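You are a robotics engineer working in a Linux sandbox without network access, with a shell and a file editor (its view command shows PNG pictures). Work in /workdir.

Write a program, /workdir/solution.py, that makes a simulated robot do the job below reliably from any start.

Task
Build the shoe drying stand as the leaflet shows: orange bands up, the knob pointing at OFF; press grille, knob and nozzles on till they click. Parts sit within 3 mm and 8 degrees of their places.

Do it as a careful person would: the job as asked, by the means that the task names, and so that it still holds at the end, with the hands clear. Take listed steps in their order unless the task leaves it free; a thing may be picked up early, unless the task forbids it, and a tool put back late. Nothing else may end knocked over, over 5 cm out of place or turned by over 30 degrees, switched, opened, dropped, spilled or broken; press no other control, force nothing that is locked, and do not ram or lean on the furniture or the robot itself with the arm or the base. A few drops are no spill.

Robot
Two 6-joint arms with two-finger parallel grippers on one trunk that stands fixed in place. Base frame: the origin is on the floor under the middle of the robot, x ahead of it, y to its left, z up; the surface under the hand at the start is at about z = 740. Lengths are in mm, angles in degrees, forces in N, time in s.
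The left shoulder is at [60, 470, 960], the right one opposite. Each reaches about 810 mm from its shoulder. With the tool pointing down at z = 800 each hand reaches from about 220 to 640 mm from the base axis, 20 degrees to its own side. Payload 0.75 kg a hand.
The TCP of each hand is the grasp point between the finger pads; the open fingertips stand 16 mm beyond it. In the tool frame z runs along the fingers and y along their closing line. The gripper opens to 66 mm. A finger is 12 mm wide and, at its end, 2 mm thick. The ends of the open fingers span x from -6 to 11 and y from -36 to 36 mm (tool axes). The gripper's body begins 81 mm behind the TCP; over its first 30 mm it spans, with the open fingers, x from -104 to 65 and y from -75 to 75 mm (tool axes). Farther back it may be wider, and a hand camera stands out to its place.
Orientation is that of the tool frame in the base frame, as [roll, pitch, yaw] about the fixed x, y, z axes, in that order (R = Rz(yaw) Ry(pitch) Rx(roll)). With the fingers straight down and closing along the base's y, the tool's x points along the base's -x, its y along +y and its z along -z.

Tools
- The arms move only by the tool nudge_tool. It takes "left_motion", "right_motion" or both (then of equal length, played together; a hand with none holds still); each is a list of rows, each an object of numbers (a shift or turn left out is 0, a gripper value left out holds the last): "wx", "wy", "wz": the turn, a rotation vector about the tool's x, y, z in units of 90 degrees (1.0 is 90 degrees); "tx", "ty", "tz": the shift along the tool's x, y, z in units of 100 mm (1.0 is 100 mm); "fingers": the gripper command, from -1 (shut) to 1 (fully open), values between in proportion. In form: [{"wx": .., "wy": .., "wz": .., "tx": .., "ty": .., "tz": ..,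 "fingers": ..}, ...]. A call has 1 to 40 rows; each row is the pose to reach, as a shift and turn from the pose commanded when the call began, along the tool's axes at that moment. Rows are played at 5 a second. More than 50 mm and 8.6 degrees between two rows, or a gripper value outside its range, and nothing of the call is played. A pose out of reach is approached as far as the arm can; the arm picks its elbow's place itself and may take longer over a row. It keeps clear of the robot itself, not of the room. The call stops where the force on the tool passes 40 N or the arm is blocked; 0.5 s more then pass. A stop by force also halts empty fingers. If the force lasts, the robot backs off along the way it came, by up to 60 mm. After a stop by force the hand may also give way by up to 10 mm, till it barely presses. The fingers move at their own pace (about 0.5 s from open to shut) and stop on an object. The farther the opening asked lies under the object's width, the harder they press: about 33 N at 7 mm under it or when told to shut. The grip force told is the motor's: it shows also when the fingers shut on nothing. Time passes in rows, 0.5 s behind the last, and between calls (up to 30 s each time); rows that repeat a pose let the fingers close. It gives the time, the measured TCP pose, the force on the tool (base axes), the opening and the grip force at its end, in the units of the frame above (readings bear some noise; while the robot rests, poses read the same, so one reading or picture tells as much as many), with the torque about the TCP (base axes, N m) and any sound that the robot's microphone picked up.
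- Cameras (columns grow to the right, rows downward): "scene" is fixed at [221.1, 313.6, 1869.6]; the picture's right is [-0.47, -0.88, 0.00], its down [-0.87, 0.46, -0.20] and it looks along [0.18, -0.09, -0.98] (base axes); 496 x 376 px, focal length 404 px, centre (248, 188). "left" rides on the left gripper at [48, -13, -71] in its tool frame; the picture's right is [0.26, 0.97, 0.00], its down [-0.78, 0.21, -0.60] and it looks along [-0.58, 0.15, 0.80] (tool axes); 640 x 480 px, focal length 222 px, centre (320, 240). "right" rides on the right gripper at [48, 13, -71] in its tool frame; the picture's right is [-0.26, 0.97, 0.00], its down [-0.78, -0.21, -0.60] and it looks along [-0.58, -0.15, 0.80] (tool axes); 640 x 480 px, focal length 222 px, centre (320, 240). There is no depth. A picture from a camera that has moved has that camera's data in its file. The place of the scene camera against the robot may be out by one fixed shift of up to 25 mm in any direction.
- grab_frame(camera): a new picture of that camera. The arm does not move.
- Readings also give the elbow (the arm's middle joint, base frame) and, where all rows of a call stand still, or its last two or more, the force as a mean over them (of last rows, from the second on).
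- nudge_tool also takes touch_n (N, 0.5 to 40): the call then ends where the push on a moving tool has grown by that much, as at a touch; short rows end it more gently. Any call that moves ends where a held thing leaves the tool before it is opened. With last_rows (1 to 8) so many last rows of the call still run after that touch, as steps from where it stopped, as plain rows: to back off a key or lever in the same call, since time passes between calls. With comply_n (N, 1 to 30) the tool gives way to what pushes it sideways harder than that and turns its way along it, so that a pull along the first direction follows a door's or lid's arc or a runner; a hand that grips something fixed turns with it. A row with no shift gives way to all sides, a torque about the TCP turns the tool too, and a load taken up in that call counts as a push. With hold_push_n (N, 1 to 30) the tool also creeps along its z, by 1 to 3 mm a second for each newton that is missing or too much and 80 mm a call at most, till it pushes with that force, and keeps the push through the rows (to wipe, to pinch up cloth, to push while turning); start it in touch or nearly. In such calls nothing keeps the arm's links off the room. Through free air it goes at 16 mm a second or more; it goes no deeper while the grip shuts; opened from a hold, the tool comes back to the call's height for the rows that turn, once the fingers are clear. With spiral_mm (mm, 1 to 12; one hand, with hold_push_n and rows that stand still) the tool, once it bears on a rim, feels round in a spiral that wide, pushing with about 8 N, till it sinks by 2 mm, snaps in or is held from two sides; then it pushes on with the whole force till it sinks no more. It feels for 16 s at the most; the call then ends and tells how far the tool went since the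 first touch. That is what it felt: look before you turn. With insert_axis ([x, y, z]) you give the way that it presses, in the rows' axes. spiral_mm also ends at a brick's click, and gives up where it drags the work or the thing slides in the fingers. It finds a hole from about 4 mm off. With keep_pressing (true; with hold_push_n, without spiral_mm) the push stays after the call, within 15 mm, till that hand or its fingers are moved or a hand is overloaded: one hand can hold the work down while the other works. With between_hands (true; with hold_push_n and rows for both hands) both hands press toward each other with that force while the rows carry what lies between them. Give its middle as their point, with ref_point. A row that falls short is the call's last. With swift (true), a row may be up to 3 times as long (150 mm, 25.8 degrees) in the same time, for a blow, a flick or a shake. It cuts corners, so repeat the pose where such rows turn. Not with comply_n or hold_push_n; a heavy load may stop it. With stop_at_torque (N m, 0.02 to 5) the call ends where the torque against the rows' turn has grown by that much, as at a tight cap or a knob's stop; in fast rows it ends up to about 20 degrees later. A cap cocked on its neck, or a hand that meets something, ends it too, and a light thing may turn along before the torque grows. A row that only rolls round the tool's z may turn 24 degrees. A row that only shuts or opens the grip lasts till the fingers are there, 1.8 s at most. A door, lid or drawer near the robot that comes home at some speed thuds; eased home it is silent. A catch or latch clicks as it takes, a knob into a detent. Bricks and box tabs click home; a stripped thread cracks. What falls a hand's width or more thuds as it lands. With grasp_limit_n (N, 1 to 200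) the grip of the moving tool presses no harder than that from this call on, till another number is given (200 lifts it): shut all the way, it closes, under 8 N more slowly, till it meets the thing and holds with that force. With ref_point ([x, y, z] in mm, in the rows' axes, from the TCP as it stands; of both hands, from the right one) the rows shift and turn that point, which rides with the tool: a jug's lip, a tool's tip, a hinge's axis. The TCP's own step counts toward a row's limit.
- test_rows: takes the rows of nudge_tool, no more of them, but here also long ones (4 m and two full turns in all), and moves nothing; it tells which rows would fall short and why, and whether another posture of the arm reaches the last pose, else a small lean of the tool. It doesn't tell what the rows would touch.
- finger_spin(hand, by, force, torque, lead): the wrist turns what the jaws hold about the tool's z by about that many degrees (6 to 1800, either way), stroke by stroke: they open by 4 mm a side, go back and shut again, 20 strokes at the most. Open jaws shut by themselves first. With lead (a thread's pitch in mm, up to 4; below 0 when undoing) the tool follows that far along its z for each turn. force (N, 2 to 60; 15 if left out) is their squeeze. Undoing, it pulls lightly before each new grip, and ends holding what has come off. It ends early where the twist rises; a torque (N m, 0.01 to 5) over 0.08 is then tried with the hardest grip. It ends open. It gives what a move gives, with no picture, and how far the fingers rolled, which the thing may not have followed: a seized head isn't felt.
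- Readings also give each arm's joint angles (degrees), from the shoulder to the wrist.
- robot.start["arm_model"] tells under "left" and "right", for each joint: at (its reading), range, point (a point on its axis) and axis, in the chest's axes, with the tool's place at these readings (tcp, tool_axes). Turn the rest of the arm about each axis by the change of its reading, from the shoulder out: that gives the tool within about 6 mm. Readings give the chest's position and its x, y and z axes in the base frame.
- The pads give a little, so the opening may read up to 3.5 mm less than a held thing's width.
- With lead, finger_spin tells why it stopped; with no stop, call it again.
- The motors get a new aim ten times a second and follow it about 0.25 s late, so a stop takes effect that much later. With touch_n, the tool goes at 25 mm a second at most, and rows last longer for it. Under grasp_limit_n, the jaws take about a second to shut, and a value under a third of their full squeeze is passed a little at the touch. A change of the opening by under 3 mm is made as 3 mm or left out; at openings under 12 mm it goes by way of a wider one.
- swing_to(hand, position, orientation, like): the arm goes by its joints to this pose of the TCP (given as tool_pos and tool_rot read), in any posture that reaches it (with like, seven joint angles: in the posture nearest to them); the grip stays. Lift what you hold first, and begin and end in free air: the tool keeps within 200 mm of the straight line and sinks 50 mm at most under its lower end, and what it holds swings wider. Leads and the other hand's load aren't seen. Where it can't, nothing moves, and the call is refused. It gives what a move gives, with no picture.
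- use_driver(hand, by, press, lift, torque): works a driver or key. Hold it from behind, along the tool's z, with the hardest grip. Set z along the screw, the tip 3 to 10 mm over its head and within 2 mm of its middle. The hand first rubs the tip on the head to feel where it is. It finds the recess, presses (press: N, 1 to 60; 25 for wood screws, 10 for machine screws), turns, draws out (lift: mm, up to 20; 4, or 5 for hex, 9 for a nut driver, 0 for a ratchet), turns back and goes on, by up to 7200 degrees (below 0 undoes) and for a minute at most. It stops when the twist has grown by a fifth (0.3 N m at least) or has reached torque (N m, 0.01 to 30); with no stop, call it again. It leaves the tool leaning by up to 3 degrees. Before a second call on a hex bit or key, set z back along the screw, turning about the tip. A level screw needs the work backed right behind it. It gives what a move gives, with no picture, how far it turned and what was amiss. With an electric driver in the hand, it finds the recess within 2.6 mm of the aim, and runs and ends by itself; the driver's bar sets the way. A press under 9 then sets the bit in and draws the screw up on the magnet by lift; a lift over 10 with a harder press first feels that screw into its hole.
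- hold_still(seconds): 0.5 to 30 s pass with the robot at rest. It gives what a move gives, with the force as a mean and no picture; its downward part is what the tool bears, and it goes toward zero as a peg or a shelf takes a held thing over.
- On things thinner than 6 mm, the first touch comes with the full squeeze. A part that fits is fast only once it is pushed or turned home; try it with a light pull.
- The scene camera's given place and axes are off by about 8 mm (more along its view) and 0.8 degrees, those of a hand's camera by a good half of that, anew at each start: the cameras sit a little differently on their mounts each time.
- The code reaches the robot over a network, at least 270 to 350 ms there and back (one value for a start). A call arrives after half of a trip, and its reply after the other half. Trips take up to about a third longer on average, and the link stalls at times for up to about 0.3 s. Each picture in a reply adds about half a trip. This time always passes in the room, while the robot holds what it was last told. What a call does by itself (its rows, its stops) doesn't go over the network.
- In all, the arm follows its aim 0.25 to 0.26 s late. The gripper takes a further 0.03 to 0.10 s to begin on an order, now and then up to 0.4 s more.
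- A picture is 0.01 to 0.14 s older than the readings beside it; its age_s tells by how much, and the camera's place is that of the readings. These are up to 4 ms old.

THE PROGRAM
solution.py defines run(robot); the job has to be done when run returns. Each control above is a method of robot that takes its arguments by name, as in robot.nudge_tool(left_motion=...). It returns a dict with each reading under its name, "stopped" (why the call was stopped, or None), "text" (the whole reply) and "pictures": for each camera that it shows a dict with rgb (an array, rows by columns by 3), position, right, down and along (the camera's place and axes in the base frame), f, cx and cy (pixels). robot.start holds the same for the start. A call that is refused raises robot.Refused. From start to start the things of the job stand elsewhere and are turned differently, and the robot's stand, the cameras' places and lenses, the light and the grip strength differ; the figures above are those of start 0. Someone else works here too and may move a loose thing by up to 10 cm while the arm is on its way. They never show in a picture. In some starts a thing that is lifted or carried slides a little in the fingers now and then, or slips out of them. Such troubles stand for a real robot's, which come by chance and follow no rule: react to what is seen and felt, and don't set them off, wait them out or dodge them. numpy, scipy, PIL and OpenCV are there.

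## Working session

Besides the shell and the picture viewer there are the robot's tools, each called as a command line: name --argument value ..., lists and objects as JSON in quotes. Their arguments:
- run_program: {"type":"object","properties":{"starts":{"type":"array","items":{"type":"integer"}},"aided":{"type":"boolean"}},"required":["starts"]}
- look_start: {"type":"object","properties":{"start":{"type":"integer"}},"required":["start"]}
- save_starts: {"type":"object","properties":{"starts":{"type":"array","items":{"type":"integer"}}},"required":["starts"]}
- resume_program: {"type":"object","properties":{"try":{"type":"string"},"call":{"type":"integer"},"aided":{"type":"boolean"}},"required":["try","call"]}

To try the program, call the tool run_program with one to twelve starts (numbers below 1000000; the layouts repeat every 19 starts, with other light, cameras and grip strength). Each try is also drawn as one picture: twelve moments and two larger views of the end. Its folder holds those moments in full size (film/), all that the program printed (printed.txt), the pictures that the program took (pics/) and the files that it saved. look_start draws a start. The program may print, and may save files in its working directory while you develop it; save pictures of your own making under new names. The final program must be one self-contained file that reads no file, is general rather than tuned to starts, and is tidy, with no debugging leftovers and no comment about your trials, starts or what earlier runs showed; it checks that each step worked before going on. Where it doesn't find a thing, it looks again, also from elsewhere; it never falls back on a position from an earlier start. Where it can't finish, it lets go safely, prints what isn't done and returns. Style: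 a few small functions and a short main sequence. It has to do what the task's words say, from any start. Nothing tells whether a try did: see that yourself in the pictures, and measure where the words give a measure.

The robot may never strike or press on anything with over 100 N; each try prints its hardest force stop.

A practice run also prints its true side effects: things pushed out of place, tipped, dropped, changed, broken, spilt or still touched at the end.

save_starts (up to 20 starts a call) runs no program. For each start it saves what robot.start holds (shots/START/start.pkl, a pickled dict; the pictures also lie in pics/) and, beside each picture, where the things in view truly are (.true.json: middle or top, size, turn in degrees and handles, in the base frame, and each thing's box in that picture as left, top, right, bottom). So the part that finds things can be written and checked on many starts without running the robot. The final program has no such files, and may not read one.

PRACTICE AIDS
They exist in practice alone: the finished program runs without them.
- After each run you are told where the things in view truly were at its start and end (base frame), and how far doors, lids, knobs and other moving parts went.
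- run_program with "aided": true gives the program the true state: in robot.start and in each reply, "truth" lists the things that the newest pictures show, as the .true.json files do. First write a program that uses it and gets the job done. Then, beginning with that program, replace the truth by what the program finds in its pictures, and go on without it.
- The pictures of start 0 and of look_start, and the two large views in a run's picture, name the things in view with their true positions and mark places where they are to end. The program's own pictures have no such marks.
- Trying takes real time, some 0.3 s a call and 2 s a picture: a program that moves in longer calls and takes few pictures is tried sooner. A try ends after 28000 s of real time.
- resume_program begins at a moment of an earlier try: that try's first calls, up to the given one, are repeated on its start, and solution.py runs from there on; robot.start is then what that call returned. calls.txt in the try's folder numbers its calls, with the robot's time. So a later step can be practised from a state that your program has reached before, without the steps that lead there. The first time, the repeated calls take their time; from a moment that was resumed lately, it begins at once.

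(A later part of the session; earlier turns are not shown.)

```bash
cd /workdir && cat src/e_reach.py src/f_hand.py src/g_plan.py
```

```text
# ---------------------------------------------------------------- reach and clearance

HAND_BOXES = (((-22, 22), (-75, 75), (-95, -72)), ((43, 65), (-23, 23), (-88, -68)),
              ((-38, 15), (-20, 20), (-135, -95)), ((-112, -62), (-22, 22), (-135, -95)))


@lru_cache
def hand_points(gap):
    """Points all over the hand in the tool frame, and the radius of a ball round each."""
    sections = np.array([[np.interp(z, [row[4] for row in FINGER[::-1]], column[::-1]) for column in zip(*FINGER)]
                         for z in (16, 10, 3, -6, -16, -27, -38, -50, -62)])
    points = [(x, side * (gap / 2 + y), z) for x0, x1, y0, y1, z in sections
              for x in (x0, (x0 + x1) / 2, x1) for y in (y0, y1) for side in (-1, 1)]
    for box in HAND_BOXES:
        points += product(*(np.linspace(low, high, 2 + (high - low) // 24) for low, high in box))
    return np.array(points + [(0, 0, -150), (0, 0, -180), (0, 0, -215)]), np.r_[np.zeros(len(points)), 38, 38, 42]


def clearance(points, radii, things, floor=0):
    """For each set of balls, its distance from the things and from the table (plus floor), up to 40 mm."""
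    room = np.minimum(points[..., 2] - TABLE + floor - radii, 40)
    radii = np.broadcast_to(radii, room.shape)
    for thing in things:
        near = ((points - thing.middle) ** 2).sum(-1) < (thing.kind.size + radii + 30) ** 2
        if near.any():
            room[near] = np.minimum(room[near], thing.distance(points[near]) - radii[near])
    return room.min(-1)


def hand_clearance(tools, gap, things, floor=0, load=None):
    """The clearance of the hand at each pose; load holds the points of a carried part in the tool frame."""
    points, radii = hand_points(round(gap))
    if load is not None:
        points, radii = np.r_[points, load], np.r_[radii, np.zeros(len(load))]
    return clearance(points @ tools[:, :3, :3].transpose(0, 2, 1) + tools[:, None, :3, 3], radii, things, floor)


def strain(joints):
    """A cost of postures that grows toward the joints' limits and singular points, and is infinite there."""
    heading, lift, elbow, roll, bend, twist = np.moveaxis(joints, -1, 0)
    margins = np.array([(elbow - 24) / 35, (160 - elbow) / 25, (lift + 60) / 25, (70 - lift) / 14, (110 - abs(heading)) / 20,
                        (130 - abs(roll)) / 60, (bend - 7) / 30, (122 - bend) / 15, (168 - abs(twist)) / 40])
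    return np.where((margins > 0).all(0), 3 * (np.maximum(1 - margins, 0) ** 2).sum(0), np.inf)


def raised(model, tool, height):
    """The tool lifted to the height, and drawn toward the shoulder as far as the reach asks for."""
    inward = (model.shoulder[:3, 3] - tool[:3, 3]) * (1, 1, 0)
    tools = np.array([shifted(tool, UP * max(0, height - tool[2, 3]) + inward * share) for share in np.arange(0, 0.5, 0.02)])
    return tools[np.isfinite(strain(model.joints_for(tools))).argmax()]


def straight(model, start, end):
    """Joint angles along the straight way between two poses."""
    step = np.r_[turn_of(end @ inverse(start)), end[:3, 3] - start[:3, 3]]
    shares = np.linspace(0, 1, 2 + int(np.linalg.norm(step) / 10))
    return model.joints_for(np.array([nudged(start, step * share) for share in shares]))


def route(model, start, end, gap, things, load=None):
    """Joint angles along the lowest clear way: straight up, across and straight down."""
    best = -np.inf, None
    for height in range(int(max(start[2, 3], end[2, 3])), 1200, 25):
        rise, fall = straight(model, start, raised(model, start, height)), straight(model, raised(model, end, height), end)
        if np.isnan(np.r_[rise, fall]).any():
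            continue
        path = np.r_[rise, np.linspace(rise[-1], fall[0], 3 + int(abs(fall[0] - rise[-1]).max() / 2))[1:-1], fall]
        frames = np.array([model.frames(joints) for joints in path])
        tools, forearms = frames[:, -1], np.linspace(frames[:, 2, :3, 3], frames[:, 4, :3, 3], 7, axis=1)
        room = np.minimum(hand_clearance(tools, gap, things, 10, load), clearance(forearms, 40, things))
        needed = np.minimum.reduce([np.full(len(path), 22), *(
            room[i] - 3 + 0.3 * np.linalg.norm((tools - tools[i])[:, :2].reshape(-1, 8) * (60, 60, 60, 1, 60, 60, 60, 1), axis=1)
            for i in (0, -1))])
        best = max(best, ((room - needed).min(), path), key=lambda pair: pair[0])
        if best[0] >= 0:
            break
    if best[0] < -12:
        raise Trouble("no clear way")
    return best[1]

# ---------------------------------------------------------------- moving an arm

OPEN = 66
STIFFNESS = np.array([1.2, 5.9, 5.0, 1.0, 1.3, 0.3])  # N m for a degree
REST = {"left": shifted(pointing(35, 0), (320, 660, 1060)), "right": shifted(pointing(0, 0), (330, -470, 1060))}


def numbers(values):
    return [float(value) for value in values]


def row_for(step, **more):
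    """The row of nudge_tool for a step in the tool frame."""
    return dict(zip(("wx", "wy", "wz", "tx", "ty", "tz"), numbers([*turn_of(step) / 90, *step[:3, 3] / 100])), **more)


def gripper_value(gap):
    return float(np.clip(gap / 33 - 1, -1, 1))


class Arm:
    """One arm. Its soft joints are commanded ahead of their goals by their sag and their friction."""

    def __init__(self, robot, side):
        self.robot, self.side, self.model = robot, side, ArmModel(robot.start, side)
        self.reply, self.command, self.slack = robot.start, None, np.zeros(6)
        self.held, self.grip = None, None

    @property
    def joints(self):
        return solve_joints(self.model.shoulder, tool_reading(self.reply, self.side))

    @property
    def tool(self):
        return self.model.frames(self.joints)[-1]

    @property
    def gap(self):
        return self.reply[self.side + "_finger_gap"]

    def look(self):
        return View(self.robot.grab_frame(camera=self.side)["pictures"][self.side], self.model, self.gap)

    def nudge(self, rows, **options):
        self.reply = self.robot.nudge_tool(**{self.side + "_motion": rows}, **options)

    def swing(self, tool):
        """Goes by the joints to a pose as the readings give it; for free air only."""
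        turn = Rotation.from_matrix(tool[:3, :3]).as_euler("xyz", degrees=True)
        self.reply = self.robot.swing_to(hand=self.side, position=numbers(tool[:3, 3]), orientation=numbers(turn))
        self.command, self.slack = tool, np.zeros(6)

    def servo(self, joints):
        """The sag and the friction of each joint in this posture, in degrees."""
        _, _, elbow, _, wrist, _, tool = (frame[:3, 3] - self.model.shoulder[:3, 3] for frame in chain(self.model.shoulder, joints))
        outward = spin(joints[0])[:3, 0]
        load = (0.96 * elbow + 0.9 * wrist + 0.5 * tool) @ outward * 0.0098
        return np.array([0, 0.1 - 0.15 * load, -0.45, 0, 0, 0]), np.array([0.15, 0.5 + 0.03 * load, 0.33, 0.15, 0.15, 0.15])

    def play(self, aims, **more):
        """Commands these joint angles, one row each."""
        tools = [chain(self.model.shoulder, joints)[-1] for joints in aims]
        for first in range(0, len(tools), 40):
            self.nudge([row_for(inverse(self.command) @ tool, **more) for tool in tools[first:first + 40]])
            self.command = tools[first:first + 40][-1]
            if self.reply["stopped"]:
                self.command = tool_reading(self.reply, self.side)
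                raise Trouble("the arm was stopped: " + str(self.reply["stopped"]))

    def follow(self, path, speed=1.0, **more):
        """Moves along a path of joint angles, easing in and out."""
        tools = np.array([chain(self.model.shoulder, joints)[-1] for joints in path])
        lengths = [max(math.dist(a[:3, 3], b[:3, 3]) / 32, np.linalg.norm(turn_of(inverse(a) @ b)) / 6.5) / speed + 1e-6
                   for a, b in zip(tools, tools[1:])]
        ends = np.r_[0, np.cumsum(np.maximum(lengths, abs(np.diff(path, axis=0)).max(1) / 9))]
        steps = [0.5]
        while sum(steps) < ends[-1]:
            count = len(steps) + 1
            steps = [min(1, 0.3 * (i + 1), 0.2 * (count - i)) for i in range(count)]
        goals = np.array([np.interp(np.r_[0, np.cumsum(steps)] * ends[-1] / sum(steps), ends, column) for column in path.T]).T
        aims = []
        for before, goal in zip(goals, goals[1:]):
            sag, friction = self.servo(goal)
            self.slack = np.clip(self.slack + np.clip((goal - before) / 0.08, -1.2, 1.2), -1, 1)
            aims.append(goal + sag + self.slack * friction)
        self.play(aims, **more)

    def glide(self, tool, speed=0.5, **more):
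        path = straight(self.model, self.tool, tool)
        if np.isnan(path).any():
            raise Trouble("out of reach")
        self.follow(path, speed, **more)

    def home_in(self, tool, tolerance=1.0, tries=4):
        """Corrects what the joints fell short or ran over."""
        goal = self.model.joints_for(tool)
        for _ in range(tries):
            miss = (tool - self.tool)[:3, 3] * (1, 1, 0.5)
            if np.linalg.norm(miss) < tolerance:
                break
            short = goal - self.joints
            short *= abs(short) > (0.04, 0.06, 0.08, 0.25, 0.2, 0.5)
            slack = np.where(short, np.sign(short), self.slack)
            aim = solve_joints(self.model.shoulder, self.command) + short + 0.85 * (slack - self.slack) * self.servo(goal)[1]
            self.slack = slack
            self.play([aim, aim])

    def press(self, force):
        """Pushes straight down with this force and lets up again; tells whether something clicked."""
        joints, (sag, friction) = self.joints, self.servo(self.joints)
        *frames, tool = self.model.frames(joints)
        levers = np.array([np.cross(tool[:3, 3] - frame[:3, 3], frame[:3, :3] @ axis)[2] / 1000
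                           for frame, axis in zip(frames, JOINT_AXES)])
        push = force * levers / STIFFNESS + friction * np.clip(levers / 0.1, -1, 1)
        self.play([joints + sag + share * push for share in (0.3, 0.5, 0.7, 0.85, 1, 1, 1, 1)])
        clicked = "click" in self.reply["text"]
        self.play([self.joints + sag + share * push for share in (0.6, 0.3, 0)])
        self.slack = np.zeros(6)
        return clicked or "click" in self.reply["text"]

    def set_fingers(self, gap):
        self.nudge([{"fingers": gripper_value(gap)}])

# ---------------------------------------------------------------- planning a move

LEANS, ROLLS, TURNS = (0, 12, 21, *range(27, 66, 6), *range(72, 145, 9), 160, 180), (0, 180), range(0, 360, 10)
# Where the pads take a part: how high on it, how far the fingertips reach past that point, and at what cost.
HOLDS = {FILTER: ((14, 6, 0), (16, 4, 1.5)), GRILLE: ((15, 9, 0), (19, 5, 1.5)), KNOB: ((12, 7, 0), (15, 4, 1.5)),
         CUP: ((13.5, 8, 0), (14, 4, 1.5)), CEDAR: ((24, 6, 0), (26, 4, 1.5)), SHORT_TUBE: ((62, 15, 0), (78, 7, 1.5)),
         LONG_TUBE: ((100, 15, 0), (122, 7, 1.5)), NOZZLE: ((23, 13, 0), (30, 5, 1.5), (12, 5, 2))}
HOVER = 70


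@lru_cache
def grasps(kind):
    """Tool poses in the part's frame, by hold, lean, roll and turn about the part's axis."""
    return np.array([[[[shifted(pointing(turn, lean, roll), UP * height) @ pose((-1.5, 0, depth - 16)) for turn in TURNS]
                       for roll in ROLLS] for lean in LEANS] for height, depth, _ in HOLDS[kind]])


def opening(kind):
    return min(OPEN, 2 * kind.radius + 16)


def hold_costs(arms, kind, where, things=None):
    """The cost of each grasp of a part at this pose, for each arm; without things, their nearness is left out."""
    tools = where @ grasps(kind)
    usable = (tools[..., 2, 2] < 0.05) & (abs(tools[..., 2, 1]) < 0.7)
    costs = np.full((len(arms), *usable.shape), np.inf)
    for cost, arm in zip(costs, arms):
        low, high = (strain(arm.model.joints_for(pose(UP * lift) @ tools[usable])) for lift in (0, HOVER))
        cost[usable] = np.maximum(low, 0.7 * high)
    costs += 1.5 * (1 + tools[..., 2, 2]) + 15 * tools[..., 2, 1] ** 2 + np.array(HOLDS[kind])[:, 2, None, None, None]
    if things is not None:
        usable = np.isfinite(costs).any(0)
        room = hand_clearance(tools[usable], opening(kind), things, 10)
        costs[:, usable] += np.where(room > 1, 6 * np.maximum(1 - room / 14, 0) ** 2, np.inf)
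    return costs


def best_carry(kind, picks, drops):
    """The cheapest pair of grasps that hold the part alike: its cost, and the index of each."""
    costs = picks + (drops if kind is KNOB else drops.min(-1, keepdims=True))
    pick = np.unravel_index(costs.argmin(), costs.shape)
    return costs[pick], pick, pick if kind is KNOB else (*pick[:-1], drops[pick[:-1]].argmin())


class Move(NamedTuple):
    arm: Arm
    grasp: np.ndarray
    goal: np.ndarray
    final: bool
    cost: float


def plan(arms, part, seat, things, spots):
    """The next move of a part: onto its seat if one arm can do that well, else to a spot from where one can."""
    kind = part.kind
    picks, seats = hold_costs(arms, kind, part.pose, things), hold_costs(arms, kind, seat, things)
    options = [(*best_carry(kind, picks, seats), seat)]

    def by_way_of(where, obstacles):
        stops = hold_costs(arms, kind, where, obstacles)
        cost, pick, drop = best_carry(kind, picks, stops)
        return cost + best_carry(kind, stops, seats)[0] + 1.5, pick, drop, where

    if options[0][0] > picks.min() + seats.min() + 2:
        shoulders = np.array([arms[costs.reshape(2, -1).min(1).argmin()].model.shoulder[:3, 3] for costs in (picks, seats)])
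        room = np.min([thing.distance(spots + 20 * UP) for thing in things], axis=0) - kind.size
        merit = np.minimum(room, 60) - np.maximum(np.linalg.norm(spots[:, None] - shoulders, axis=2).max(1), 520) / 2
        ways = ["lying"] if kind is NOZZLE else ["upright"] if part.pose[2, 2] > 0.9 else ["upright", "lying"]
        stops = [pose(spots[i], (0, 0, yaw)) @ resting(kind, way) for i in np.argsort(-merit + 1000 * (room < 12))[:14]
                 if room[i] >= 12 for way in ways for yaw in (range(0, 360, 30) if way == "lying" or kind is KNOB else [0])]
        for hope, *_, where in sorted((by_way_of(where, None) for where in stops), key=lambda option: option[0])[:40]:
            if hope > min(option[0] for option in options) - 0.4:
                break
            options.append(by_way_of(where, things))
    cost, pick, drop, where = min(options, key=lambda option: option[0])
    if not np.isfinite(cost):
        raise Trouble("no grasp leads there")
    grasp = grasps(kind)[pick[1:]]
    return Move(arms[pick[0]], grasp, where @ grasps(kind)[drop[1:]] @ inverse(grasp), where is seat, cost)
```

```bash
cd /workdir && cat src/h_bench.py dev/head.py dev/e4.py
```

```text
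# ---------------------------------------------------------------- the work

class Seat(NamedTuple):
    """A part's place on the base: the height of its foot where it first meets the rim, and when it is home."""
    kind: Kind
    place: tuple
    mouth: float
    home: float


TUBES, TUBE_FOOT = (SHORT_TUBE, SHORT_TUBE, LONG_TUBE, LONG_TUBE), DECK + 4
TUBE_TOPS = [(place, TUBE_FOOT + kind.height) for place, kind in zip(SPIGOTS, TUBES)]
SEATS = [Seat(FILTER, WELL, 54, DECK), Seat(GRILLE, WELL, 54, DECK), Seat(KNOB, SHAFT, 59, DECK + 1),
         *(Seat(CUP, place, SPIGOT_TOP, DECK) for place in SPIGOTS),
         *(Seat(kind, place, SPIGOT_TOP, TUBE_FOOT) for place, kind in zip(SPIGOTS, TUBES)),
         *(Seat(CEDAR, place, top, top - 14.5) for place, top in TUBE_TOPS),
         *(Seat(NOZZLE, place, top, top - 15) for place, top in TUBE_TOPS)]
CLICKING, OFF = (GRILLE, KNOB, NOZZLE), -90
PROBES = [(0, 0), (0, 0), *(carry(spin(turn), np.array([1.6 + turn / 600, 0, 0]))[:2] for turn in range(0, 1100, 137))]


class Bench:
    """What is known of the table, and what the arms do on it."""

    def __init__(self, robot):
        self.robot, self.arms = robot, [Arm(robot, side) for side in REST]
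        self.stand, self.leaflet, self.loose, self.seated, self.spots = None, None, [], {}, None

    def things(self, but=None):
        return [thing for thing in (self.stand, self.leaflet, *self.loose, *self.seated.values()) if thing is not but]

    def seat_pose(self, seat, height=None):
        return self.stand.pose @ pose((*seat.place, seat.home if height is None else height), (0, 0, OFF))

    def refit_stand(self, view):
        self.stand.put(self.stand.pose, (0, 0, 1, 3, 3, 0))
        fit([view], [self.stand], (6, 4, 2), self.things())
        for seat, part in self.seated.items():
            part.put(self.seat_pose(seat))
        note("stand", self.stand.error[2:5], support([view], self.stand, self.things()))

    def travel(self, arm, tool, **more):
        load = carry(arm.grip, arm.held.kind.corners) if arm.held else None
        arm.follow(route(arm.model, arm.tool, tool, arm.gap if arm.held else OPEN, self.things(arm.held), load), **more)

    def rest(self, arm):
        if math.dist(arm.tool[:3, 3], REST[arm.side][:3, 3]) > 80:
            self.travel(arm, REST[arm.side])

    def pick(self, part, move):
        arm, kind, planned = move.arm, part.kind, part.pose
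        self.rest(self.arms[arm is self.arms[0]])
        self.travel(arm, shifted(planned @ move.grasp, UP * HOVER), fingers=gripper_value(opening(kind)))
        view = arm.look()
        part.put(planned, (0, 0, 10 * (kind is KNOB or planned[2, 2] < 0.9), 5, 5, 0))
        fit([view], [part], (6, 4, 2), self.things())
        note("refit", part.error[2:5], support([view], part, self.things()))
        if support([view], part, self.things()) < 0.25 or np.linalg.norm(part.error[2:5]) > 8:
            raise Trouble(f"the {kind.name} is not where it was")
        tool = part.pose @ move.grasp
        arm.glide(shifted(tool, UP * 25))
        arm.home_in(shifted(tool, UP * 25), 2.5, 2)
        arm.glide(tool, 0.3)
        arm.home_in(tool, 2, 2)
        arm.set_fingers(0)
        note("closed", (arm.tool - tool)[:3, 3], arm.gap)
        if abs(arm.gap - 2 * kind.radius + 2.2) > 3:
            raise Trouble(f"the fingers missed the {kind.name}")
        grip = inverse(arm.tool) @ part.pose
        arm.held, arm.grip = part, shifted(grip, (0, -carry(grip, kind.middle)[1], 0))

    def measure_grip(self, arm, view):
        part = arm.held
        part.put(arm.tool @ arm.grip, (1.5, 5, 1.5 + 3 * (part.kind is KNOB), 3, 1.5, 3), arm.tool)
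        fit([view], [part], (12, 8, 5, 3, 2), self.things())
        note("in hand", part.error, support([view], part, self.things()))
        arm.grip = inverse(arm.tool) @ part.pose

    def let_go(self, arm):
        part, arm.held = arm.held, None
        arm.set_fingers(opening(part.kind))
        self.travel(arm, shifted(arm.tool, UP * HOVER))
        return arm.look()

    def put_down(self, arm, where):
        part = arm.held
        self.travel(arm, shifted(where @ inverse(arm.grip), UP * 30))
        self.measure_grip(arm, arm.look())
        arm.glide(shifted(where @ inverse(arm.grip), -UP), 0.25)
        part.put(shifted(where, (arm.tool @ arm.grip - where)[:3, 3] * (1, 1, 0)))
        note("put down", (arm.tool @ arm.grip - where)[:3, 3])
        view = self.let_go(arm)
        fit([view], [part], (8, 5, 3, 2), self.things())
        note("rests", part.error[2:5], support([view], part, self.things()))

    def lead_in(self, arm, seat, turn):
        """Feels for the seat's mouth with the held part, till the part goes in."""
        def tool_at(height, offset):
            return shifted(self.seat_pose(seat, height) @ turn, (*offset, 0)) @ inverse(arm.grip)

        def foot():
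            return (inverse(self.stand.pose) @ arm.tool @ arm.grip)[:3, 3] - (*seat.place, seat.mouth)

        self.travel(arm, tool_at(seat.mouth + 28, (0, 0)))
        for offset in PROBES:
            view = arm.look()
            self.measure_grip(arm, view)
            self.refit_stand(view)
            arm.glide(tool_at(seat.mouth + 4, offset), 0.3)
            arm.home_in(tool_at(seat.mouth + 4, offset), 1, 2)
            note("above", foot())
            arm.glide(tool_at(seat.mouth - 5.5, offset), 0.15)
            note("probe", foot(), arm.reply[arm.side + "_wrist_force"])
            if foot()[2] < -3:
                return
            arm.glide(shifted(arm.tool, UP * 12), 0.3)
        raise Trouble(f"the {seat.kind.name} does not go in")

    def push_home(self, arm, seat):
        def proud():
            return (arm.tool @ arm.grip)[2, 3] - TABLE - seat.home

        arm.glide(shifted(arm.tool, -UP * proud()), 0.2)
        note("down", proud(), arm.reply[arm.side + "_wrist_force"])
        for force in (18, 26, 32) if seat.kind in CLICKING else (5, 10, 16):
            clicked = arm.press(force)
            note("pressed", force, clicked, proud())
            if clicked if seat.kind in CLICKING else proud() < 2.5:
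                return
        raise Trouble(f"the {seat.kind.name} does not go home")

    def mount(self, seat):
        seats = [other for other in SEATS if other.kind is seat.kind and other not in self.seated]
        parts = [part for part in self.loose if part.kind is seat.kind]
        ways = [[math.dist(self.seat_pose(other)[:2, 3], part.middle[:2]) ** 2 for part in parts] for other in seats]
        part = parts[linear_sum_assignment(ways)[1][0]]
        for _ in range(4):
            move = plan(self.arms, part, self.seat_pose(seat, seat.home + 8), self.things(part), self.spots)
            note("=====", seat.kind.name, move.arm.side, move.final, move.cost, angle(-(part.pose @ move.grasp)[:3, 2], UP), angle(-(move.goal @ move.grasp)[:3, 2], UP))
            self.pick(part, move)
            if move.final:
                self.lead_in(move.arm, seat, inverse(self.seat_pose(seat, seat.home + 8)) @ move.goal)
                self.push_home(move.arm, seat)
                part.put(self.seat_pose(seat), (2, 2, 5, 3, 3, 3))
                self.loose.remove(part)
                self.seated[seat] = part
                view = self.let_go(move.arm)
                fit([view], [part], (4, 3, 2), self.things())
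                note("seated", part.error, support([view], part, self.things()))
                return
            self.put_down(move.arm, move.goal)

import pickle, glob, time
np.set_printoptions(linewidth=200, suppress=True, precision=2)
ALLK={k.name:k for k in (CUP,CEDAR,FILTER,KNOB,GRILLE,SHORT_TUBE,LONG_TUBE,NOZZLE,STAND,LEAFLET)}
class Recorder:
    def __init__(self, robot):
        self.robot, self.start, self.Refused, self.n = robot, robot.start, robot.Refused, 0; self.t = 0
        self.f = open('rec.pkl', 'wb'); pickle.dump(robot.start, self.f)
    def __getattr__(self, name):
        def call(**kw):
            r = getattr(self.robot, name)(**kw); self.n += 1; self.t = r.get('t', self.t)
            x = ' | '.join(l for l in r['text'].split('\n') if not l.startswith(('left', 'right', 'chest', 't:')))
            if x and name != 'grab_frame': note('   >>', x[:300])
            pickle.dump((name, kw, r), self.f); self.f.flush()
            return r
        return call
def load_world(robot):
    for f in glob.glob('/workdir/worlds/*.pkl'):
        w = pickle.load(open(f, 'rb'))
        if np.allclose(w['key'], robot.start['left_tool_pos'], atol=0.3): return w
def extra(reply):
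    return ' | '.join(l for l in reply['text'].split('\n') if not l.startswith(('left_', 'right_', 'chest', 't:')))
REC = [None]
def note(*a):
    r = REC[0]
    print(*((r.n, 't%.0f' % r.t) if r else ()), *(('%.2f' % x) if isinstance(x, float) else x for x in a), flush=True)
def dev_bench(robot):
    robot = Recorder(robot); REC[0] = robot; w = load_world(robot); b = Bench(robot)
    for a in b.arms: a.model.correct(w['cal'][a.side])
    T = [Thing(ALLK[n], P) for n, P in w['things']]
    b.stand = [t for t in T if t.kind is STAND][0]; b.leaflet = [t for t in T if t.kind is LEAFLET][0]; b.loose = [t for t in T if t.kind not in (STAND, LEAFLET)]
    hull = faces(np.array([t.middle[:2] for t in T if t.kind is not LEAFLET]))
    G = grid((300, 640), (-330, 700), 30, 0).reshape(-1, 3); b.spots = G[(G[:, :2] @ hull[:, :2].T + hull[:, 2]).max(1) < 25]
    for a in b.arms[::-1]: a.swing(REST[a.side])
    return b
def run(robot):
    b = dev_bench(robot)
    for i in (0, 1, 2, 3, 7, 11, 15, 6, 10, 14, 18):
        try: b.mount(SEATS[i])
        except Trouble as e:
            note('TROUBLE', e)
            for a in b.arms:
                if a.held:
                    p = a.held; p.put(a.tool @ a.grip); b.loose.remove(p); b.seated[SEATS[i]] = p; b.let_go(a); a.swing(tool_reading(a.reply, a.side))
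    for a in b.arms: b.rest(a)
```

```bash
cd /workdir && cat lib.py survey_test.py t6.py t8.py t12.py t13.py mkworld.py; ls runs
```

```text
import os; os.environ['OMP_NUM_THREADS']='1'; os.environ['OPENBLAS_NUM_THREADS']='1'
import glob,pickle,json,time,sys
open('/workdir/build.py','w').write(''.join(open(f).read() for f in sorted(glob.glob('/workdir/src/*.py'))))
from build import *
from tools import sheet
cv2.setNumThreads(1)
np.set_printoptions(linewidth=220,suppress=True,precision=2)
KINDS={'drip cup':CUP,'short air tube':SHORT_TUBE,'long air tube':LONG_TUBE,'cedar insert':CEDAR,'air filter':FILTER,'air nozzle':NOZZLE,'drying stand base':STAND}
def survey_views(k):
    d=pickle.load(open(glob.glob('/workdir/runs/00[78]_start%d/log.pkl'%k)[0],'rb'))
    rigs={'scene':SceneCamera(),'left':ArmModel(d['start'],'left'),'right':ArmModel(d['start'],'right')}
    return rigs,[View(l['pic'],rigs[l['hand']],None if l['hand']=='scene' else 66) for l in d['log']]
def truth(k):
    out={}
    for f in glob.glob('/workdir/shots/%d/pics/000_*.true.json'%k):
        for t in json.load(open(f))['things']:
            kind=KINDS[t['name']]; c=np.array(t['centre'],float)
            if kind is NOZZLE: P=pose((c[0],c[1],TABLE+20.5),(0,0,t['yaw']))@pose(turn=(0,90,0))@pose(-kind.middle)
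            else: P=pose((c[0],c[1],TABLE),(0,0,t['yaw']))
            out[tuple(c)]=Thing(kind,P)
    return list(out.values())
def draw(view,things,s=1.0,edges=False,crop=None):
    im=cv2.resize(np.clip(view.rgb,0,255).astype(np.uint8),None,fx=s,fy=s,interpolation=cv2.INTER_CUBIC)
    pt=lambda U:(((U+.5)*s-.5)*16).astype(np.int32)
    cs=cv2.findContours(view.clear,cv2.RETR_LIST,cv2.CHAIN_APPROX_SIMPLE)[0]
    cv2.polylines(im,[pt(c) for c in cs],True,(255,0,255),1,cv2.LINE_AA,4)
    for t in things:
        if edges:
            S=sight(view,t,2,things)
            if S:
                for u in pt(S.pixels): cv2.circle(im,tuple(map(int,u)),14,(255,0,0),-1,cv2.LINE_AA,4)
        for P,c in t.kind.patches:
            U,z=view.project(carry(t.pose,P))
            if (z>15).sum()>3: cv2.polylines(im,[cv2.convexHull(pt(U[z>15]))],True,(0,255,0),1,cv2.LINE_AA,4)
    if crop: im=im[int(crop[1]*s):int(crop[3]*s),int(crop[0]*s):int(crop[2]*s)]
    return im
ALLK={k.name:k for k in (CUP,CEDAR,FILTER,KNOB,GRILLE,SHORT_TUBE,LONG_TUBE,NOZZLE,STAND,LEAFLET)}
class FakeRobot:
    def __init__(self,k): self.start=pickle.load(open(f'/workdir/shots/{k}/start.pkl','rb'))
def world(k):
    w=pickle.load(open(f'/workdir/worlds/{k}.pkl','rb')); r=FakeRobot(k); arms=[Arm(r,h) for h in('left','right')]
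    for a in arms: a.model.correct(w['cal'][a.side])
    return arms,[Thing(ALLK[n],P) for n,P in w['things']]
def load_rec(path):
    f=open(glob.glob('/workdir/runs/%s*/rec.pkl'%path)[0],'rb'); start=pickle.load(f); calls=[]
    while True:
        try: calls.append(pickle.load(f))
        except Exception: break
    return start,calls
def rec_views(path,k,cal=None):
    """views by call number (1-based) with the world's calibration"""
    start,calls=load_rec(path); arms,T=world(k); models={a.side:a.model for a in arms}; gap={'left':66,'right':66}; V={}
    for i,(n,kw,r) in enumerate(calls,1):
        for h in gap:
            if h+'_finger_gap' in r: gap[h]=r[h+'_finger_gap']
        if n=='grab_frame' and kw['camera']!='scene': h=kw['camera']; V[i]=View(r['pictures'][h],models[h],gap[h])
    return V,T,calls,arms
def zoom(view,point,mm,things=(),px=420,marks=()):
    u,z=view.project(point); r=mm*view.focal/z; s=px/(2*r)
    M=np.array([[s,0,px/2-s*u[0]],[0,s,px/2-s*u[1]]]); im=cv2.warpAffine(np.clip(view.rgb,0,255).astype(np.uint8),M,(px,px),flags=cv2.INTER_CUBIC)
    pt=lambda U:((U@M[:,:2].T+M[:,2])*16).astype(np.int32)
    for t in things:
        for P,c in t.kind.patches:
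            U,z=view.project(carry(t.pose,P))
            if (z>15).sum()>3: cv2.polylines(im,[cv2.convexHull(pt(U[z>15]))],True,(0,255,0),1,cv2.LINE_AA,4)
    for P in marks: cv2.polylines(im,[pt(view.project(P)[0])],True,(0,255,255),1,cv2.LINE_AA,4)
    return im
class Replay:
    """plays back a recorded run to the same program"""
    def __init__(self,path):
        self.start,self.calls=load_rec(path); self.n=0; self.Refused=RuntimeError; self.t=0
    def __getattr__(self,name):
        def call(**kw):
            n,k,r=self.calls[self.n]; self.n+=1; assert n==name,(self.n,n,name); self.t=r.get('t',self.t); return r
        return call

SURVEY = {"left": ((330, 700, 990, 20, 0, 0), (520, 640, 980, 10, 15, -75), (400, 480, 970, 0, -10, 60), (540, 400, 980, -10, 10, -140),
                   (300, 330, 990, -60, 15, -20), (440, 230, 950, 10, 20, 10), (540, 130, 970, -35, 30, 140), (380, 60, 990, -50, 0, -50), (480, 300, 950, -70, 20, 30)),
          "right": ((300, -290, 990, 20, 0, 0), (520, -230, 980, 25, 15, 70), (400, -90, 970, 45, -10, -70), (530, -70, 980, 40, 25, -140),
                    (290, 30, 990, 65, 15, 70), (440, 80, 970, 55, 35, 10), (490, -20, 950, 20, 30, -30), (380, 20, 970, 80, 20, 150), (450, -150, 950, 70, 20, 30))}
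PARK = {"left": (130, 800, 1080, 78, 0), "right": (300, -560, 1080, -20, 0)}
import pickle
def run(robot):
    log=[]
    def go(h,T):
        robot.swing_to(hand=h,position=list(map(float,T[:3,3])),orientation=list(map(float,Rotation.from_matrix(T[:3,:3]).as_euler('xyz',degrees=True))))
    def park(h): go(h,shifted(pointing(*PARK[h][3:]),PARK[h][:3]))
    def snap(h):
        r=robot.hold_still(seconds=0.5); g=robot.grab_frame(camera=h); log.append(dict(hand=h,r=r,pic=g['pictures'][h]))
    park('right'); park('left'); snap('scene')
    for h in('left','right'):
        for s in SURVEY[h]:
            go(h,shifted(pointing(*s[3:]),s[:3])); snap(h)
        park(h)
    pickle.dump(dict(log=log,start=robot.start),open('log.pkl','wb'))
from lib import *
for k in map(int,sys.argv[1:]):
    rigs,V=survey_views(k); t0=time.time(); align(V); T=truth(k)
    stand=find_stand(V); known=[stand]
    cs=[c for kind,n in ((CUP,4),(CEDAR,4),(FILTER,1),(KNOB,1)) for s,c in sorted(candidates(V,kind,'upright',known,n+3),key=lambda c:-c[0])[:n]]
    fit(V,[stand]+cs,(8,6,4,3,2,2),[stand]+cs,list(rigs.values())); t1=time.time()
    V=V[1:]
    L=find_leaflet(V,stand); known.append(L); t2=time.time()
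    tb=[t for t in T if t.kind is STAND][0]; print(k,'stand',stand.middle-tb.middle,turn_of(inverse(tb.pose)@stand.pose)[2].round(1),'leaflet',L.pose[:2,3],turn_of(L.pose)[2].round())
    for kind,n in ((CUP,4),(CEDAR,4),(FILTER,1),(KNOB,1),(GRILLE,1),(SHORT_TUBE,2),(LONG_TUBE,2),(NOZZLE,4)):
        C=sorted(candidates(V,kind,'lying' if kind is NOZZLE else 'upright',known),key=lambda c:-c[0])
        def tag(c):
            m=min(T,key=lambda t:math.dist(t.middle[:2],c.middle[:2])); d=math.dist(m.middle[:2],c.middle[:2])
            return '?' if d>25 else ('(%.0f)'%d if m.kind is kind else m.kind.name[:2])
        print('   %-12s'%kind.name,' '.join('%.2f%s'%(s,tag(c)) for s,c in C[:n+3]))
    print('   times %.1f %.1f %.1f'%(t1-t0,t2-t1,time.time()-t2))
from lib import *
from scipy.optimize import linear_sum_assignment
for k in map(int,sys.argv[1:]):
    arms,T=world(k); stand=[t for t in T if t.kind is STAND][0]; t0=time.time()
    hull=faces(np.array([t.middle[:2] for t in T if t.kind is not LEAFLET]))
    G=grid((300,640),(-330,700),30,0).reshape(-1,3); spots=G[(G[:,:2]@hull[:,:2].T+hull[:,2]).max(1)<25]
    S=lambda xy,z,yaw=0: stand.pose@pose((*xy,z),(0,0,yaw))
    tops=[DECK+2+h for h in(85,85,130,130)]
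    steps=[(FILTER,[S(WELL,DECK)]),(GRILLE,[S(WELL,DECK)]),(KNOB,[S(SHAFT,DECK,-90)]),(CUP,[S(p,DECK) for p in SPIGOTS]),(SHORT_TUBE,[S(p,DECK+2) for p in SPIGOTS[:2]]),(LONG_TUBE,[S(p,DECK+2) for p in SPIGOTS[2:]]),
      (CEDAR,[S(p,z-10) for p,z in zip(SPIGOTS,tops)]),(NOZZLE,[S(p,z-20) for p,z in zip(SPIGOTS,tops)])]
    out=[]; n=0
    for kind,seats in steps:
        parts=[t for t in T if t.kind is kind]
        I,J=linear_sum_assignment([[math.dist(s[:2,3],p.middle[:2])**2 for p in parts] for s in seats]); o=kind.name[:3]+':'
        for i,j in zip(I,J):
            part=parts[j]; others=[t for t in T if t is not part]
            for rep in range(3):
                try:
                    m,cost,pick,drop=plan(arms,part,shifted(seats[i],UP*8),others,spots); n+=1
                    o+=' %s%d%s(%.1f)'%(m.arm.side[0],LEANS[pick[2]],'' if m.final else '>',cost)
                    a=part.pose@m.grasp; b=m.goal@m.grasp
                    route(m.arm.model,REST[m.arm.side],shifted(a,UP*HOVER),66,T)
                    route(m.arm.model,a,shifted(b,UP*45),2*kind.radius,others,carry(inverse(m.grasp),kind.corners))
                except Trouble as e:
                    o+=' !!'; print('  ',k,kind.name,e,part.middle[:2],'yaw',np.degrees(np.arctan2(part.pose[1,2],part.pose[0,2])).round(),'pick',hold_costs(arms,kind,part.pose).min((1,2,3,4)),hold_costs(arms,kind,part.pose,others).min((1,2,3,4)),'seat',seats[i][:2,3],hold_costs(arms,kind,shifted(seats[i],UP*8),others).min((1,2,3,4)),len(spots),'near',sorted((round(float(t.distance(carry(part.pose,kind.corners)).min())),t.kind.name) for t in others)[:2]); break
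                part.put(m.goal)
                if m.final: break
            part.put(seats[i] if kind is not CEDAR else shifted(seats[i],-40*UP))
        out.append(o)
    if '-v' in os.environ.get('V',''): print(k,n,'%.0fs'%(time.time()-t0),' | '.join(out),flush=True)
from lib import *
import importlib.util
run=sys.argv[1]; want=list(map(int,sys.argv[2:]))
spec=importlib.util.spec_from_file_location('sol',f'runs/{run}/solution.py'); S=importlib.util.module_from_spec(spec); spec.loader.exec_module(S)
R=Replay(run); S.Recorder=lambda r:r; S.note=lambda *a:None
ims=[];lab=[]; old=S.Bench.refit_stand; snaps={}
def refit(self,view):
    old(self,view); arm=[a for a in self.arms if a.held][0]
    snaps[R.n]=dict(side=arm.side,tool=arm.tool,grip=arm.grip,kind=arm.held.kind.name,stand=self.stand.pose,seated=[(p.kind.name,p.pose) for p in self.seated.values()])
    if R.n in want: ims.append(zoom(view,arm.held.middle,60,[arm.held,self.stand,*self.seated.values()],px=640)); lab.append(R.n)
S.Bench.refit_stand=refit
S.run(R); pickle.dump(snaps,open(f'runs/{run}/snaps.pkl','wb')); print([(n,s['kind'][:3]) for n,s in snaps.items()])
if ims: sheet(ims,3,'v/a.png',1,lab)
from lib import *
ims=[];lab=[]
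for run,k,ns in (('012_start0',0,(114,119,238)),('012_start1',1,(16,20,96))):
    V,T,calls,arms=rec_views(run,k); S=pickle.load(open(f'runs/{run}/snaps.pkl','rb'))
    for n in ns:
        s=S[n]; p=Thing(ALLK[s['kind']],s['tool']@s['grip']); st=Thing(STAND,s['stand'])
        ims.append(zoom(V[n],p.middle,55,[p,st]+[Thing(ALLK[a],P) for a,P in s['seated']],px=640)); lab.append(n)
sheet(ims,3,'v/a.png',1,lab)
from lib import *
# offline survey of each start -> worlds.pkl (development only)
COUNTS={CUP:4,CEDAR:4,FILTER:1,KNOB:1,GRILLE:1,SHORT_TUBE:2,LONG_TUBE:2,NOZZLE:4}
cal=pickle.load(open('truecal.pkl','rb'))
for k in map(int,sys.argv[1:]):
    rigs,V=survey_views(k)
    for h in rigs: rigs[h].correct(cal[k][h])
    T=truth(k); stand=[t for t in T if t.kind is STAND][0]; known=T+[find_leaflet(V[1:],stand)]; out=[]
    for kind in (KNOB,GRILLE,NOZZLE):
        for s,c in sorted(candidates(V,kind,'lying' if kind is NOZZLE else 'upright',known,60),key=lambda c:-c[0]):
            if sum(t.kind is kind for t in known)<COUNTS[kind] and all(t.distance(c.middle)>15 for t in known): known.append(c); out.append((kind.name,round(s,2)))
    print(k,out)
    st=pickle.load(open(f'shots/{k}/start.pkl','rb'))
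    pickle.dump(dict(key=st['left_tool_pos'],cal=cal[k],things=[(t.kind.name,t.pose) for t in known]),open(f'worlds/{k}.pkl','wb'))
002_start1
003_start0
004_start0
004_start15
005_start0
005_start3
006_start15
007_start0
007_start1
007_start2
007_start3
007_start4
007_start5
007_start6
007_start7
007_start8
007_start9
008_start10
008_start11
008_start12
008_start13
008_start14
008_start15
008_start16
008_start17
008_start18
009_start0
010_start0
011_start0
012_start0
012_start1
```

```bash
cd /workdir && cat runs/012_start0/printed.txt | cut -c1-150 | head -230
```

```text
2 t4 ===== filter left True 4.29 27.00 27.00
4 t0 refit [-0.   -0.08 -0.07] 0.79
7 t19 closed [-0.62  1.13  0.21] 34.60
9 t0 in hand [-0.09  0.33  0.01  0.29 -0.06  1.18] 0.75
9 t0 stand [-0.27  0.5  -0.35] 0.79
10 t27 above [-0.06  0.66  2.97]
11 t29 probe [-0.26  0.8  -5.38] [1.4, 0.8, 3.1]
12 t30 down 0.90 [-1.8, 1.4, 4.1]
14 t34 pressed 5 False 0.92
17 t0 seated [-0.39 -0.18  0.14  0.68  0.56  0.63] 0.69
17 t0 ===== grille left True 0.25 0.00 0.00
19 t0 refit [-0.    0.2   0.31] 0.59
22 t52 closed [ 0.29 -0.7   0.59] 49.30
24 t0 in hand [-0.14 -1.05  0.21 -0.59  0.04  0.36] 0.76
24 t0 stand [0.26 0.48 0.02] 0.73
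25 t64 above [-0.24  0.86  4.43]
26 t66 probe [ 0.16  0.16 -4.58] [1.4, -0.4, 3.5]
27 t67 down 1.54 [-0.2, 0.3, 4.9]
29 t71 pressed 18 False 1.88
30 t73    >> heard: snap
31 t75 pressed 26 False 0.60
33 t79 pressed 32 False 0.48
33 t79 TROUBLE the grille does not go home
37 t84 ===== knob left True 0.01 0.00 0.00
39 t0 refit [ 1.72  0.72 -0.29] 0.75
42 t95 closed [ 0.43 -0.19 -0.14] 26.00
44 t0 in hand [-0.27  0.97 -0.49  0.01 -0.03 -0.1 ] 0.74
44 t0 stand [ 0.19 -0.53 -0.35] 0.64
46 t103 above [-0.    0.16  2.56]
47 t104 probe [-0.62 -0.05 -4.79] [1.1, -0.1, 2.8]
48 t106 down 1.06 [0.5, -0.7, 6.1]
49 t109    >> heard: snap
50 t110 pressed 18 False -0.14
52 t114 pressed 26 False -1.39
54 t118 pressed 32 False -1.80
54 t118 TROUBLE the knob does not go home
58 t123 ===== drip cup left True 0.15 12.00 12.00
60 t0 refit [-0.    1.03  0.66] 0.86
63 t137 closed [ 1.08  0.49 -0.02] 54.50
65 t0 in hand [-0.06  0.06  0.06 -1.01  0.13  0.8 ] 0.89
65 t0 stand [-0.19  0.07  0.37] 0.68
66 t146 above [0.73 0.07 4.65]
67 t148 probe [-0.26 -0.12 -5.21] [-1.6, 0.2, 3.1]
68 t151 down 0.88 [2.2, -0.3, 3.6]
70 t154 pressed 5 False -0.11
73 t0 seated [-0.05 -0.1  -0.62  0.13 -0.38 -1.02] 0.84
73 t0 ===== short tube left True 0.00 0.00 0.00
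75 t0 refit [-0.    0.06  0.56] 0.67
78 t171 closed [-0.55  0.02  0.35] 29.40
80 t0 in hand [-0.31  0.62  0.02  0.03 -0.16  0.76] 0.53
80 t0 stand [-0.06 -0.06  0.08] 0.70
82 t179 above [-0.41  0.41  3.8 ]
83 t181 probe [ 0.51 -0.14 -5.95] [1.2, -0.2, 1.9]
84 t184 down 0.77 [1.0, 0.5, 2.2]
86 t188 pressed 5 False -0.31
89 t0 seated [ 0.3  -1.12 -0.49  1.46 -0.58  1.1 ] 0.50
89 t0 ===== cedar insert left True 0.43 0.00 0.00
91 t0 refit [-0.    0.5   0.53] 0.69
96 t209 closed [-0.91 -0.43  0.25] 22.50
98 t0 in hand [ 0.19  1.61 -0.02  0.49 -0.46  0.07] 0.65
98 t0 stand [-0.03 -0.35  0.07] 0.85
99 t218 above [0.16 0.47 3.07]
100 t220 probe [ 0.38  0.14 -4.76] [1.2, 0.5, 3.1]
101 t222 down 0.10 [1.4, -0.4, 3.1]
103 t226 pressed 5 False -0.98
106 t0 seated [ 0.07 -0.08  0.3   0.27 -0.75 -0.11] 0.56
106 t0 ===== nozzle left True 0.90 45.00 45.00
108 t0 refit [-0.78  0.09  1.47] 0.71
112 t245 closed [-0.99 -0.34 -1.58] 37.90
114 t0 in hand [-0.28  2.42  0.29 -0.24 -0.8  -0.46] -0.26
114 t0 stand [0.13 0.48 0.11] 0.59
116 t255 above [ 0.29 -0.05  3.44]
117 t257 probe [1.66 1.46 0.36] [-1.8, -0.4, 9.4]
119 t0 in hand [-0.31  0.37  0.13 -0.04  0.18 -0.65] -0.09
119 t0 stand [ 0.05 -0.15 -0.11] 0.71
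122 t263 above [ 0.13 -0.62  3.82]
123 t265 probe [1.29 1.55 0.99] [1.2, -2.6, 9.8]
125 t0 in hand [-0.09  0.89  0.14 -0.1  -0.3   0.08] -0.03
125 t0 stand [0.01 0.14 0.28] 0.64
126 t269 above [0.93 1.72 4.25]
127 t271 probe [1.85 3.15 1.22] [-0.5, -1.5, 12.3]
129 t0 in hand [-0.08 -1.42  0.07 -0.56 -0.11 -0.01] 0.01
129 t0 stand [-0.01  0.05  0.05] 0.64
131 t276 above [-1.4  -1.81  3.7 ]
132 t278 probe [-0.25  0.01  1.48] [-1.7, -1.7, 11.4]
134 t0 in hand [-0.25  0.34  0.2   0.28  0.19 -0.36] 0.04
134 t0 stand [-0.06 -0.39  0.17] 0.65
137 t284 above [ 0.5  -0.84  2.07]
138 t286 probe [3.02 2.44 1.32] [-8.9, 3.9, 11.5]
140 t0 in hand [ 0.03 -0.25 -0.04  0.05 -0.15  0.31] -0.00
140 t0 stand [ 0.04  0.41 -0.29] 0.69
143 t293 above [-1.12  3.72  4.11]
144 t294 probe [-0.7   4.16  1.12] [4.3, -4.0, 12.0]
146 t0 in hand [-0.02 -0.43  0.01 -0.33  0.11 -0.11] -0.04
146 t0 stand [ 0.01 -0.33 -0.12] 0.64
149 t301 above [-0.36 -2.43  2.64]
150 t303 probe [ 1.32 -0.87  0.72] [-2.2, -0.5, 10.1]
152 t0 in hand [ 0.07  0.16 -0.21  0.03  0.22  0.19] -0.06
152 t0 stand [-0.04  0.16  0.06] 0.66
155 t309 above [0.87 2.93 1.85]
156 t311 probe [1.55 3.79 0.63] [-4.6, 2.3, 10.7]
158 t0 in hand [-0.23 -0.26  0.26  0.09 -0.25 -0.05] 0.02
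158 t0 stand [ 0.07  0.03 -0.17] 0.63
160 t316 above [-2.45 -0.33  4.66]
161 t318 probe [-1.77  0.88  0.97] [-0.1, -2.2, 12.0]
163 t0 in hand [-0.21 -0.23  0.25 -0.32  0.15  0.1 ] -0.10
163 t0 stand [-0.07 -0.07  0.15] 0.66
166 t325 above [ 4.3  -0.48  3.78]
167 t327 probe [ 4.39 -0.29  1.09] [-1.2, -1.6, 11.2]
169 t0 in hand [-0.12  0.72  0.1   0.38 -0.12 -0.21] 0.03
169 t0 stand [-0.01  0.08  0.09] 0.64
172 t333 above [-1.62  2.1   2.4 ]
173 t335 probe [-1.81  2.16  1.12] [-7.0, 2.9, 13.2]
174 t337 TROUBLE the nozzle does not go in
178 t342 ===== drip cup left True 0.15 12.00 12.00
180 t0 refit [-0.    0.65  0.32] 0.86
183 t355 closed [ 0.7   0.22 -1.15] 54.50
185 t0 in hand [ 0.16  0.34  0.11 -1.34  0.22  3.68] 0.87
185 t0 stand [-0.04 -0.34  0.05] 0.53
188 t369 above [-1.14  0.04  4.83]
189 t371 probe [-0.98 -0.5  -3.93] [-1.0, 0.7, 1.9]
190 t373 down 2.52 [-0.4, 0.9, 1.8]
192 t377 pressed 5 False 1.07
195 t0 seated [-0.15 -0.18 -0.26 -0.55 -1.2  -1.15] 0.80
195 t0 ===== long tube left True 0.07 12.00 12.00
197 t0 refit [-0.    0.51  0.32] 0.69
200 t393 closed [ 0.62  0.84 -0.75] 30.80
202 t0 in hand [-0.84  0.69 -0.12 -0.3   0.99  1.1 ] 0.34
202 t0 stand [-0.1   0.23 -0.98] 0.71
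203 t403 above [0.78 0.78 3.3 ]
204 t405 probe [ 0.67 -0.04 -3.19] [-5.9, 5.1, 0.4]
205 t407 down 1.75 [1.4, -1.8, 3.2]
207 t411 pressed 5 False -0.51
210 t0 seated [-1.21 -1.23  0.06  1.2  -0.52  0.97] 0.56
210 t0 ===== cedar insert left True 0.88 12.00 12.00
212 t0 refit [0.   0.15 1.27] 0.72
215 t427 closed [ 0.53  0.79 -1.38] 22.40
217 t0 in hand [-0.2   0.29  0.06  0.87 -0.58 -0.18] 0.67
217 t0 stand [-0.07 -0.71  0.66] 0.77
220 t439 above [-0.02  0.81  2.85]
221 t441 probe [-0.61 -0.03 -4.52] [1.3, -1.2, 3.5]
222 t443 down 0.27 [1.5, -1.5, 3.3]
224 t447 pressed 5 False -0.89
227 t0 seated [-0.31 -0.15  0.6  -1.5   1.23 -0.21] 0.59
227 t0 ===== nozzle left True 0.99 39.00 51.00
229 t0 refit [ 0.05 -0.23  0.87] 0.72
232 t463 closed [2.03 1.35 0.03] 37.90
234 t0 in hand [-0.55 -0.49 -0.35  0.03 -0.22  0.43] 0.49
234 t0 stand [ 0.38  0.57 -0.28] 0.72
235 t474 above [ 0.45 -0.3   5.21]
236 t476 probe [1.27 0.95 0.94] [0.8, -2.9, 7.2]
238 t0 in hand [-0.12 -0.08  0.1   0.28  0.34 -0.05] 0.49
238 t0 stand [-0.04  0.04 -0.08] 0.68
241 t483 above [-0.09  0.26  1.71]
242 t484 probe [1.8  1.62 1.24] [-0.1, -0.8, 8.0]
244 t0 in hand [-0.18 -0.06 -0.03  0.02 -0.02 -0.1 ] 0.50
244 t0 stand [-0.08  0.42 -0.15] 0.71
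246 t490 above [-0.36  2.22  4.59]
247 t492 probe [-0.42  2.38  0.99] [-2.3, 3.7, 7.3]
249 t0 in hand [ 0.11 -0.08  0.05 -0.47  0.14  0.1 ] 0.48
249 t0 stand [ 0.08 -0.18 -0.08] 0.68
251 t497 above [-2.03 -1.35  3.44]
252 t498 probe [ 0.1  -0.18  0.48] [0.2, -1.8, 7.2]
254 t0 in hand [-0.16  0.12  0.07  0.35 -0.19 -0.18] 0.51
254 t0 stand [-0.01  0.02  0.23] 0.71
256 t503 above [2.4  0.77 4.81]
257 t506 probe [2.92 1.21 1.18] [-2.2, 2.2, 7.1]
259 t0 in hand [ 0.12 -0.09  0.23 -0.09 -0.01  0.08] 0.47
259 t0 stand [-0.03  0.06 -0.12] 0.70
260 t510 above [-1.73  0.55  4.41]
261 t512 probe [-0.5   2.62  1.16] [-1.1, -1.7, 7.8]
263 t0 in hand [-0.21 -0.1  -0.07  0.21  0.02  0.11] 0.46
263 t0 stand [-0.01 -0.01  0.09] 0.76
264 t515 above [ 1.13 -2.58  4.34]
265 t518 probe [ 1.74 -1.15  0.71] [-0.7, -2.0, 7.4]
267 t0 in hand [ 0.01 -0.1   0.27 -0.46  0.04 -0.11] 0.48
267 t0 stand [ 0.01 -0.33 -0.26] 0.72
269 t523 above [1.47 2.18 3.41]
270 t525 probe [2.74 3.7  0.82] [-1.2, 1.6, 7.4]
272 t0 in hand [-0.29  0.02 -0.2   0.23 -0.05  0.21] 0.50
272 t0 stand [0.03 0.34 0.23] 0.69
274 t530 above [-2.73 -1.19  3.71]
275 t532 probe [-1.55 -0.36  0.86] [-2.7, 1.9, 6.2]
277 t0 in hand [ 0.06 -0.02  0.24 -0.24  0.12  0.2 ] 0.47
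277 t0 stand [ 0.01 -0.19 -0.01] 0.69
280 t538 above [ 2.63 -1.09  3.61]
281 t540 probe [ 3.02 -0.27  0.53] [0.3, -0.9, 6.6]
283 t0 in hand [ 0.06 -0.04  0.14  0.03 -0.09 -0.53] 0.44
283 t0 stand [-0.02 -0.07  0.09] 0.71
285 t546 above [-1.04  2.75  2.93]
286 t547 probe [-0.43  4.1   0.84] [-1.6, 0.0, 8.9]
287 t549 TROUBLE the nozzle does not go in
```

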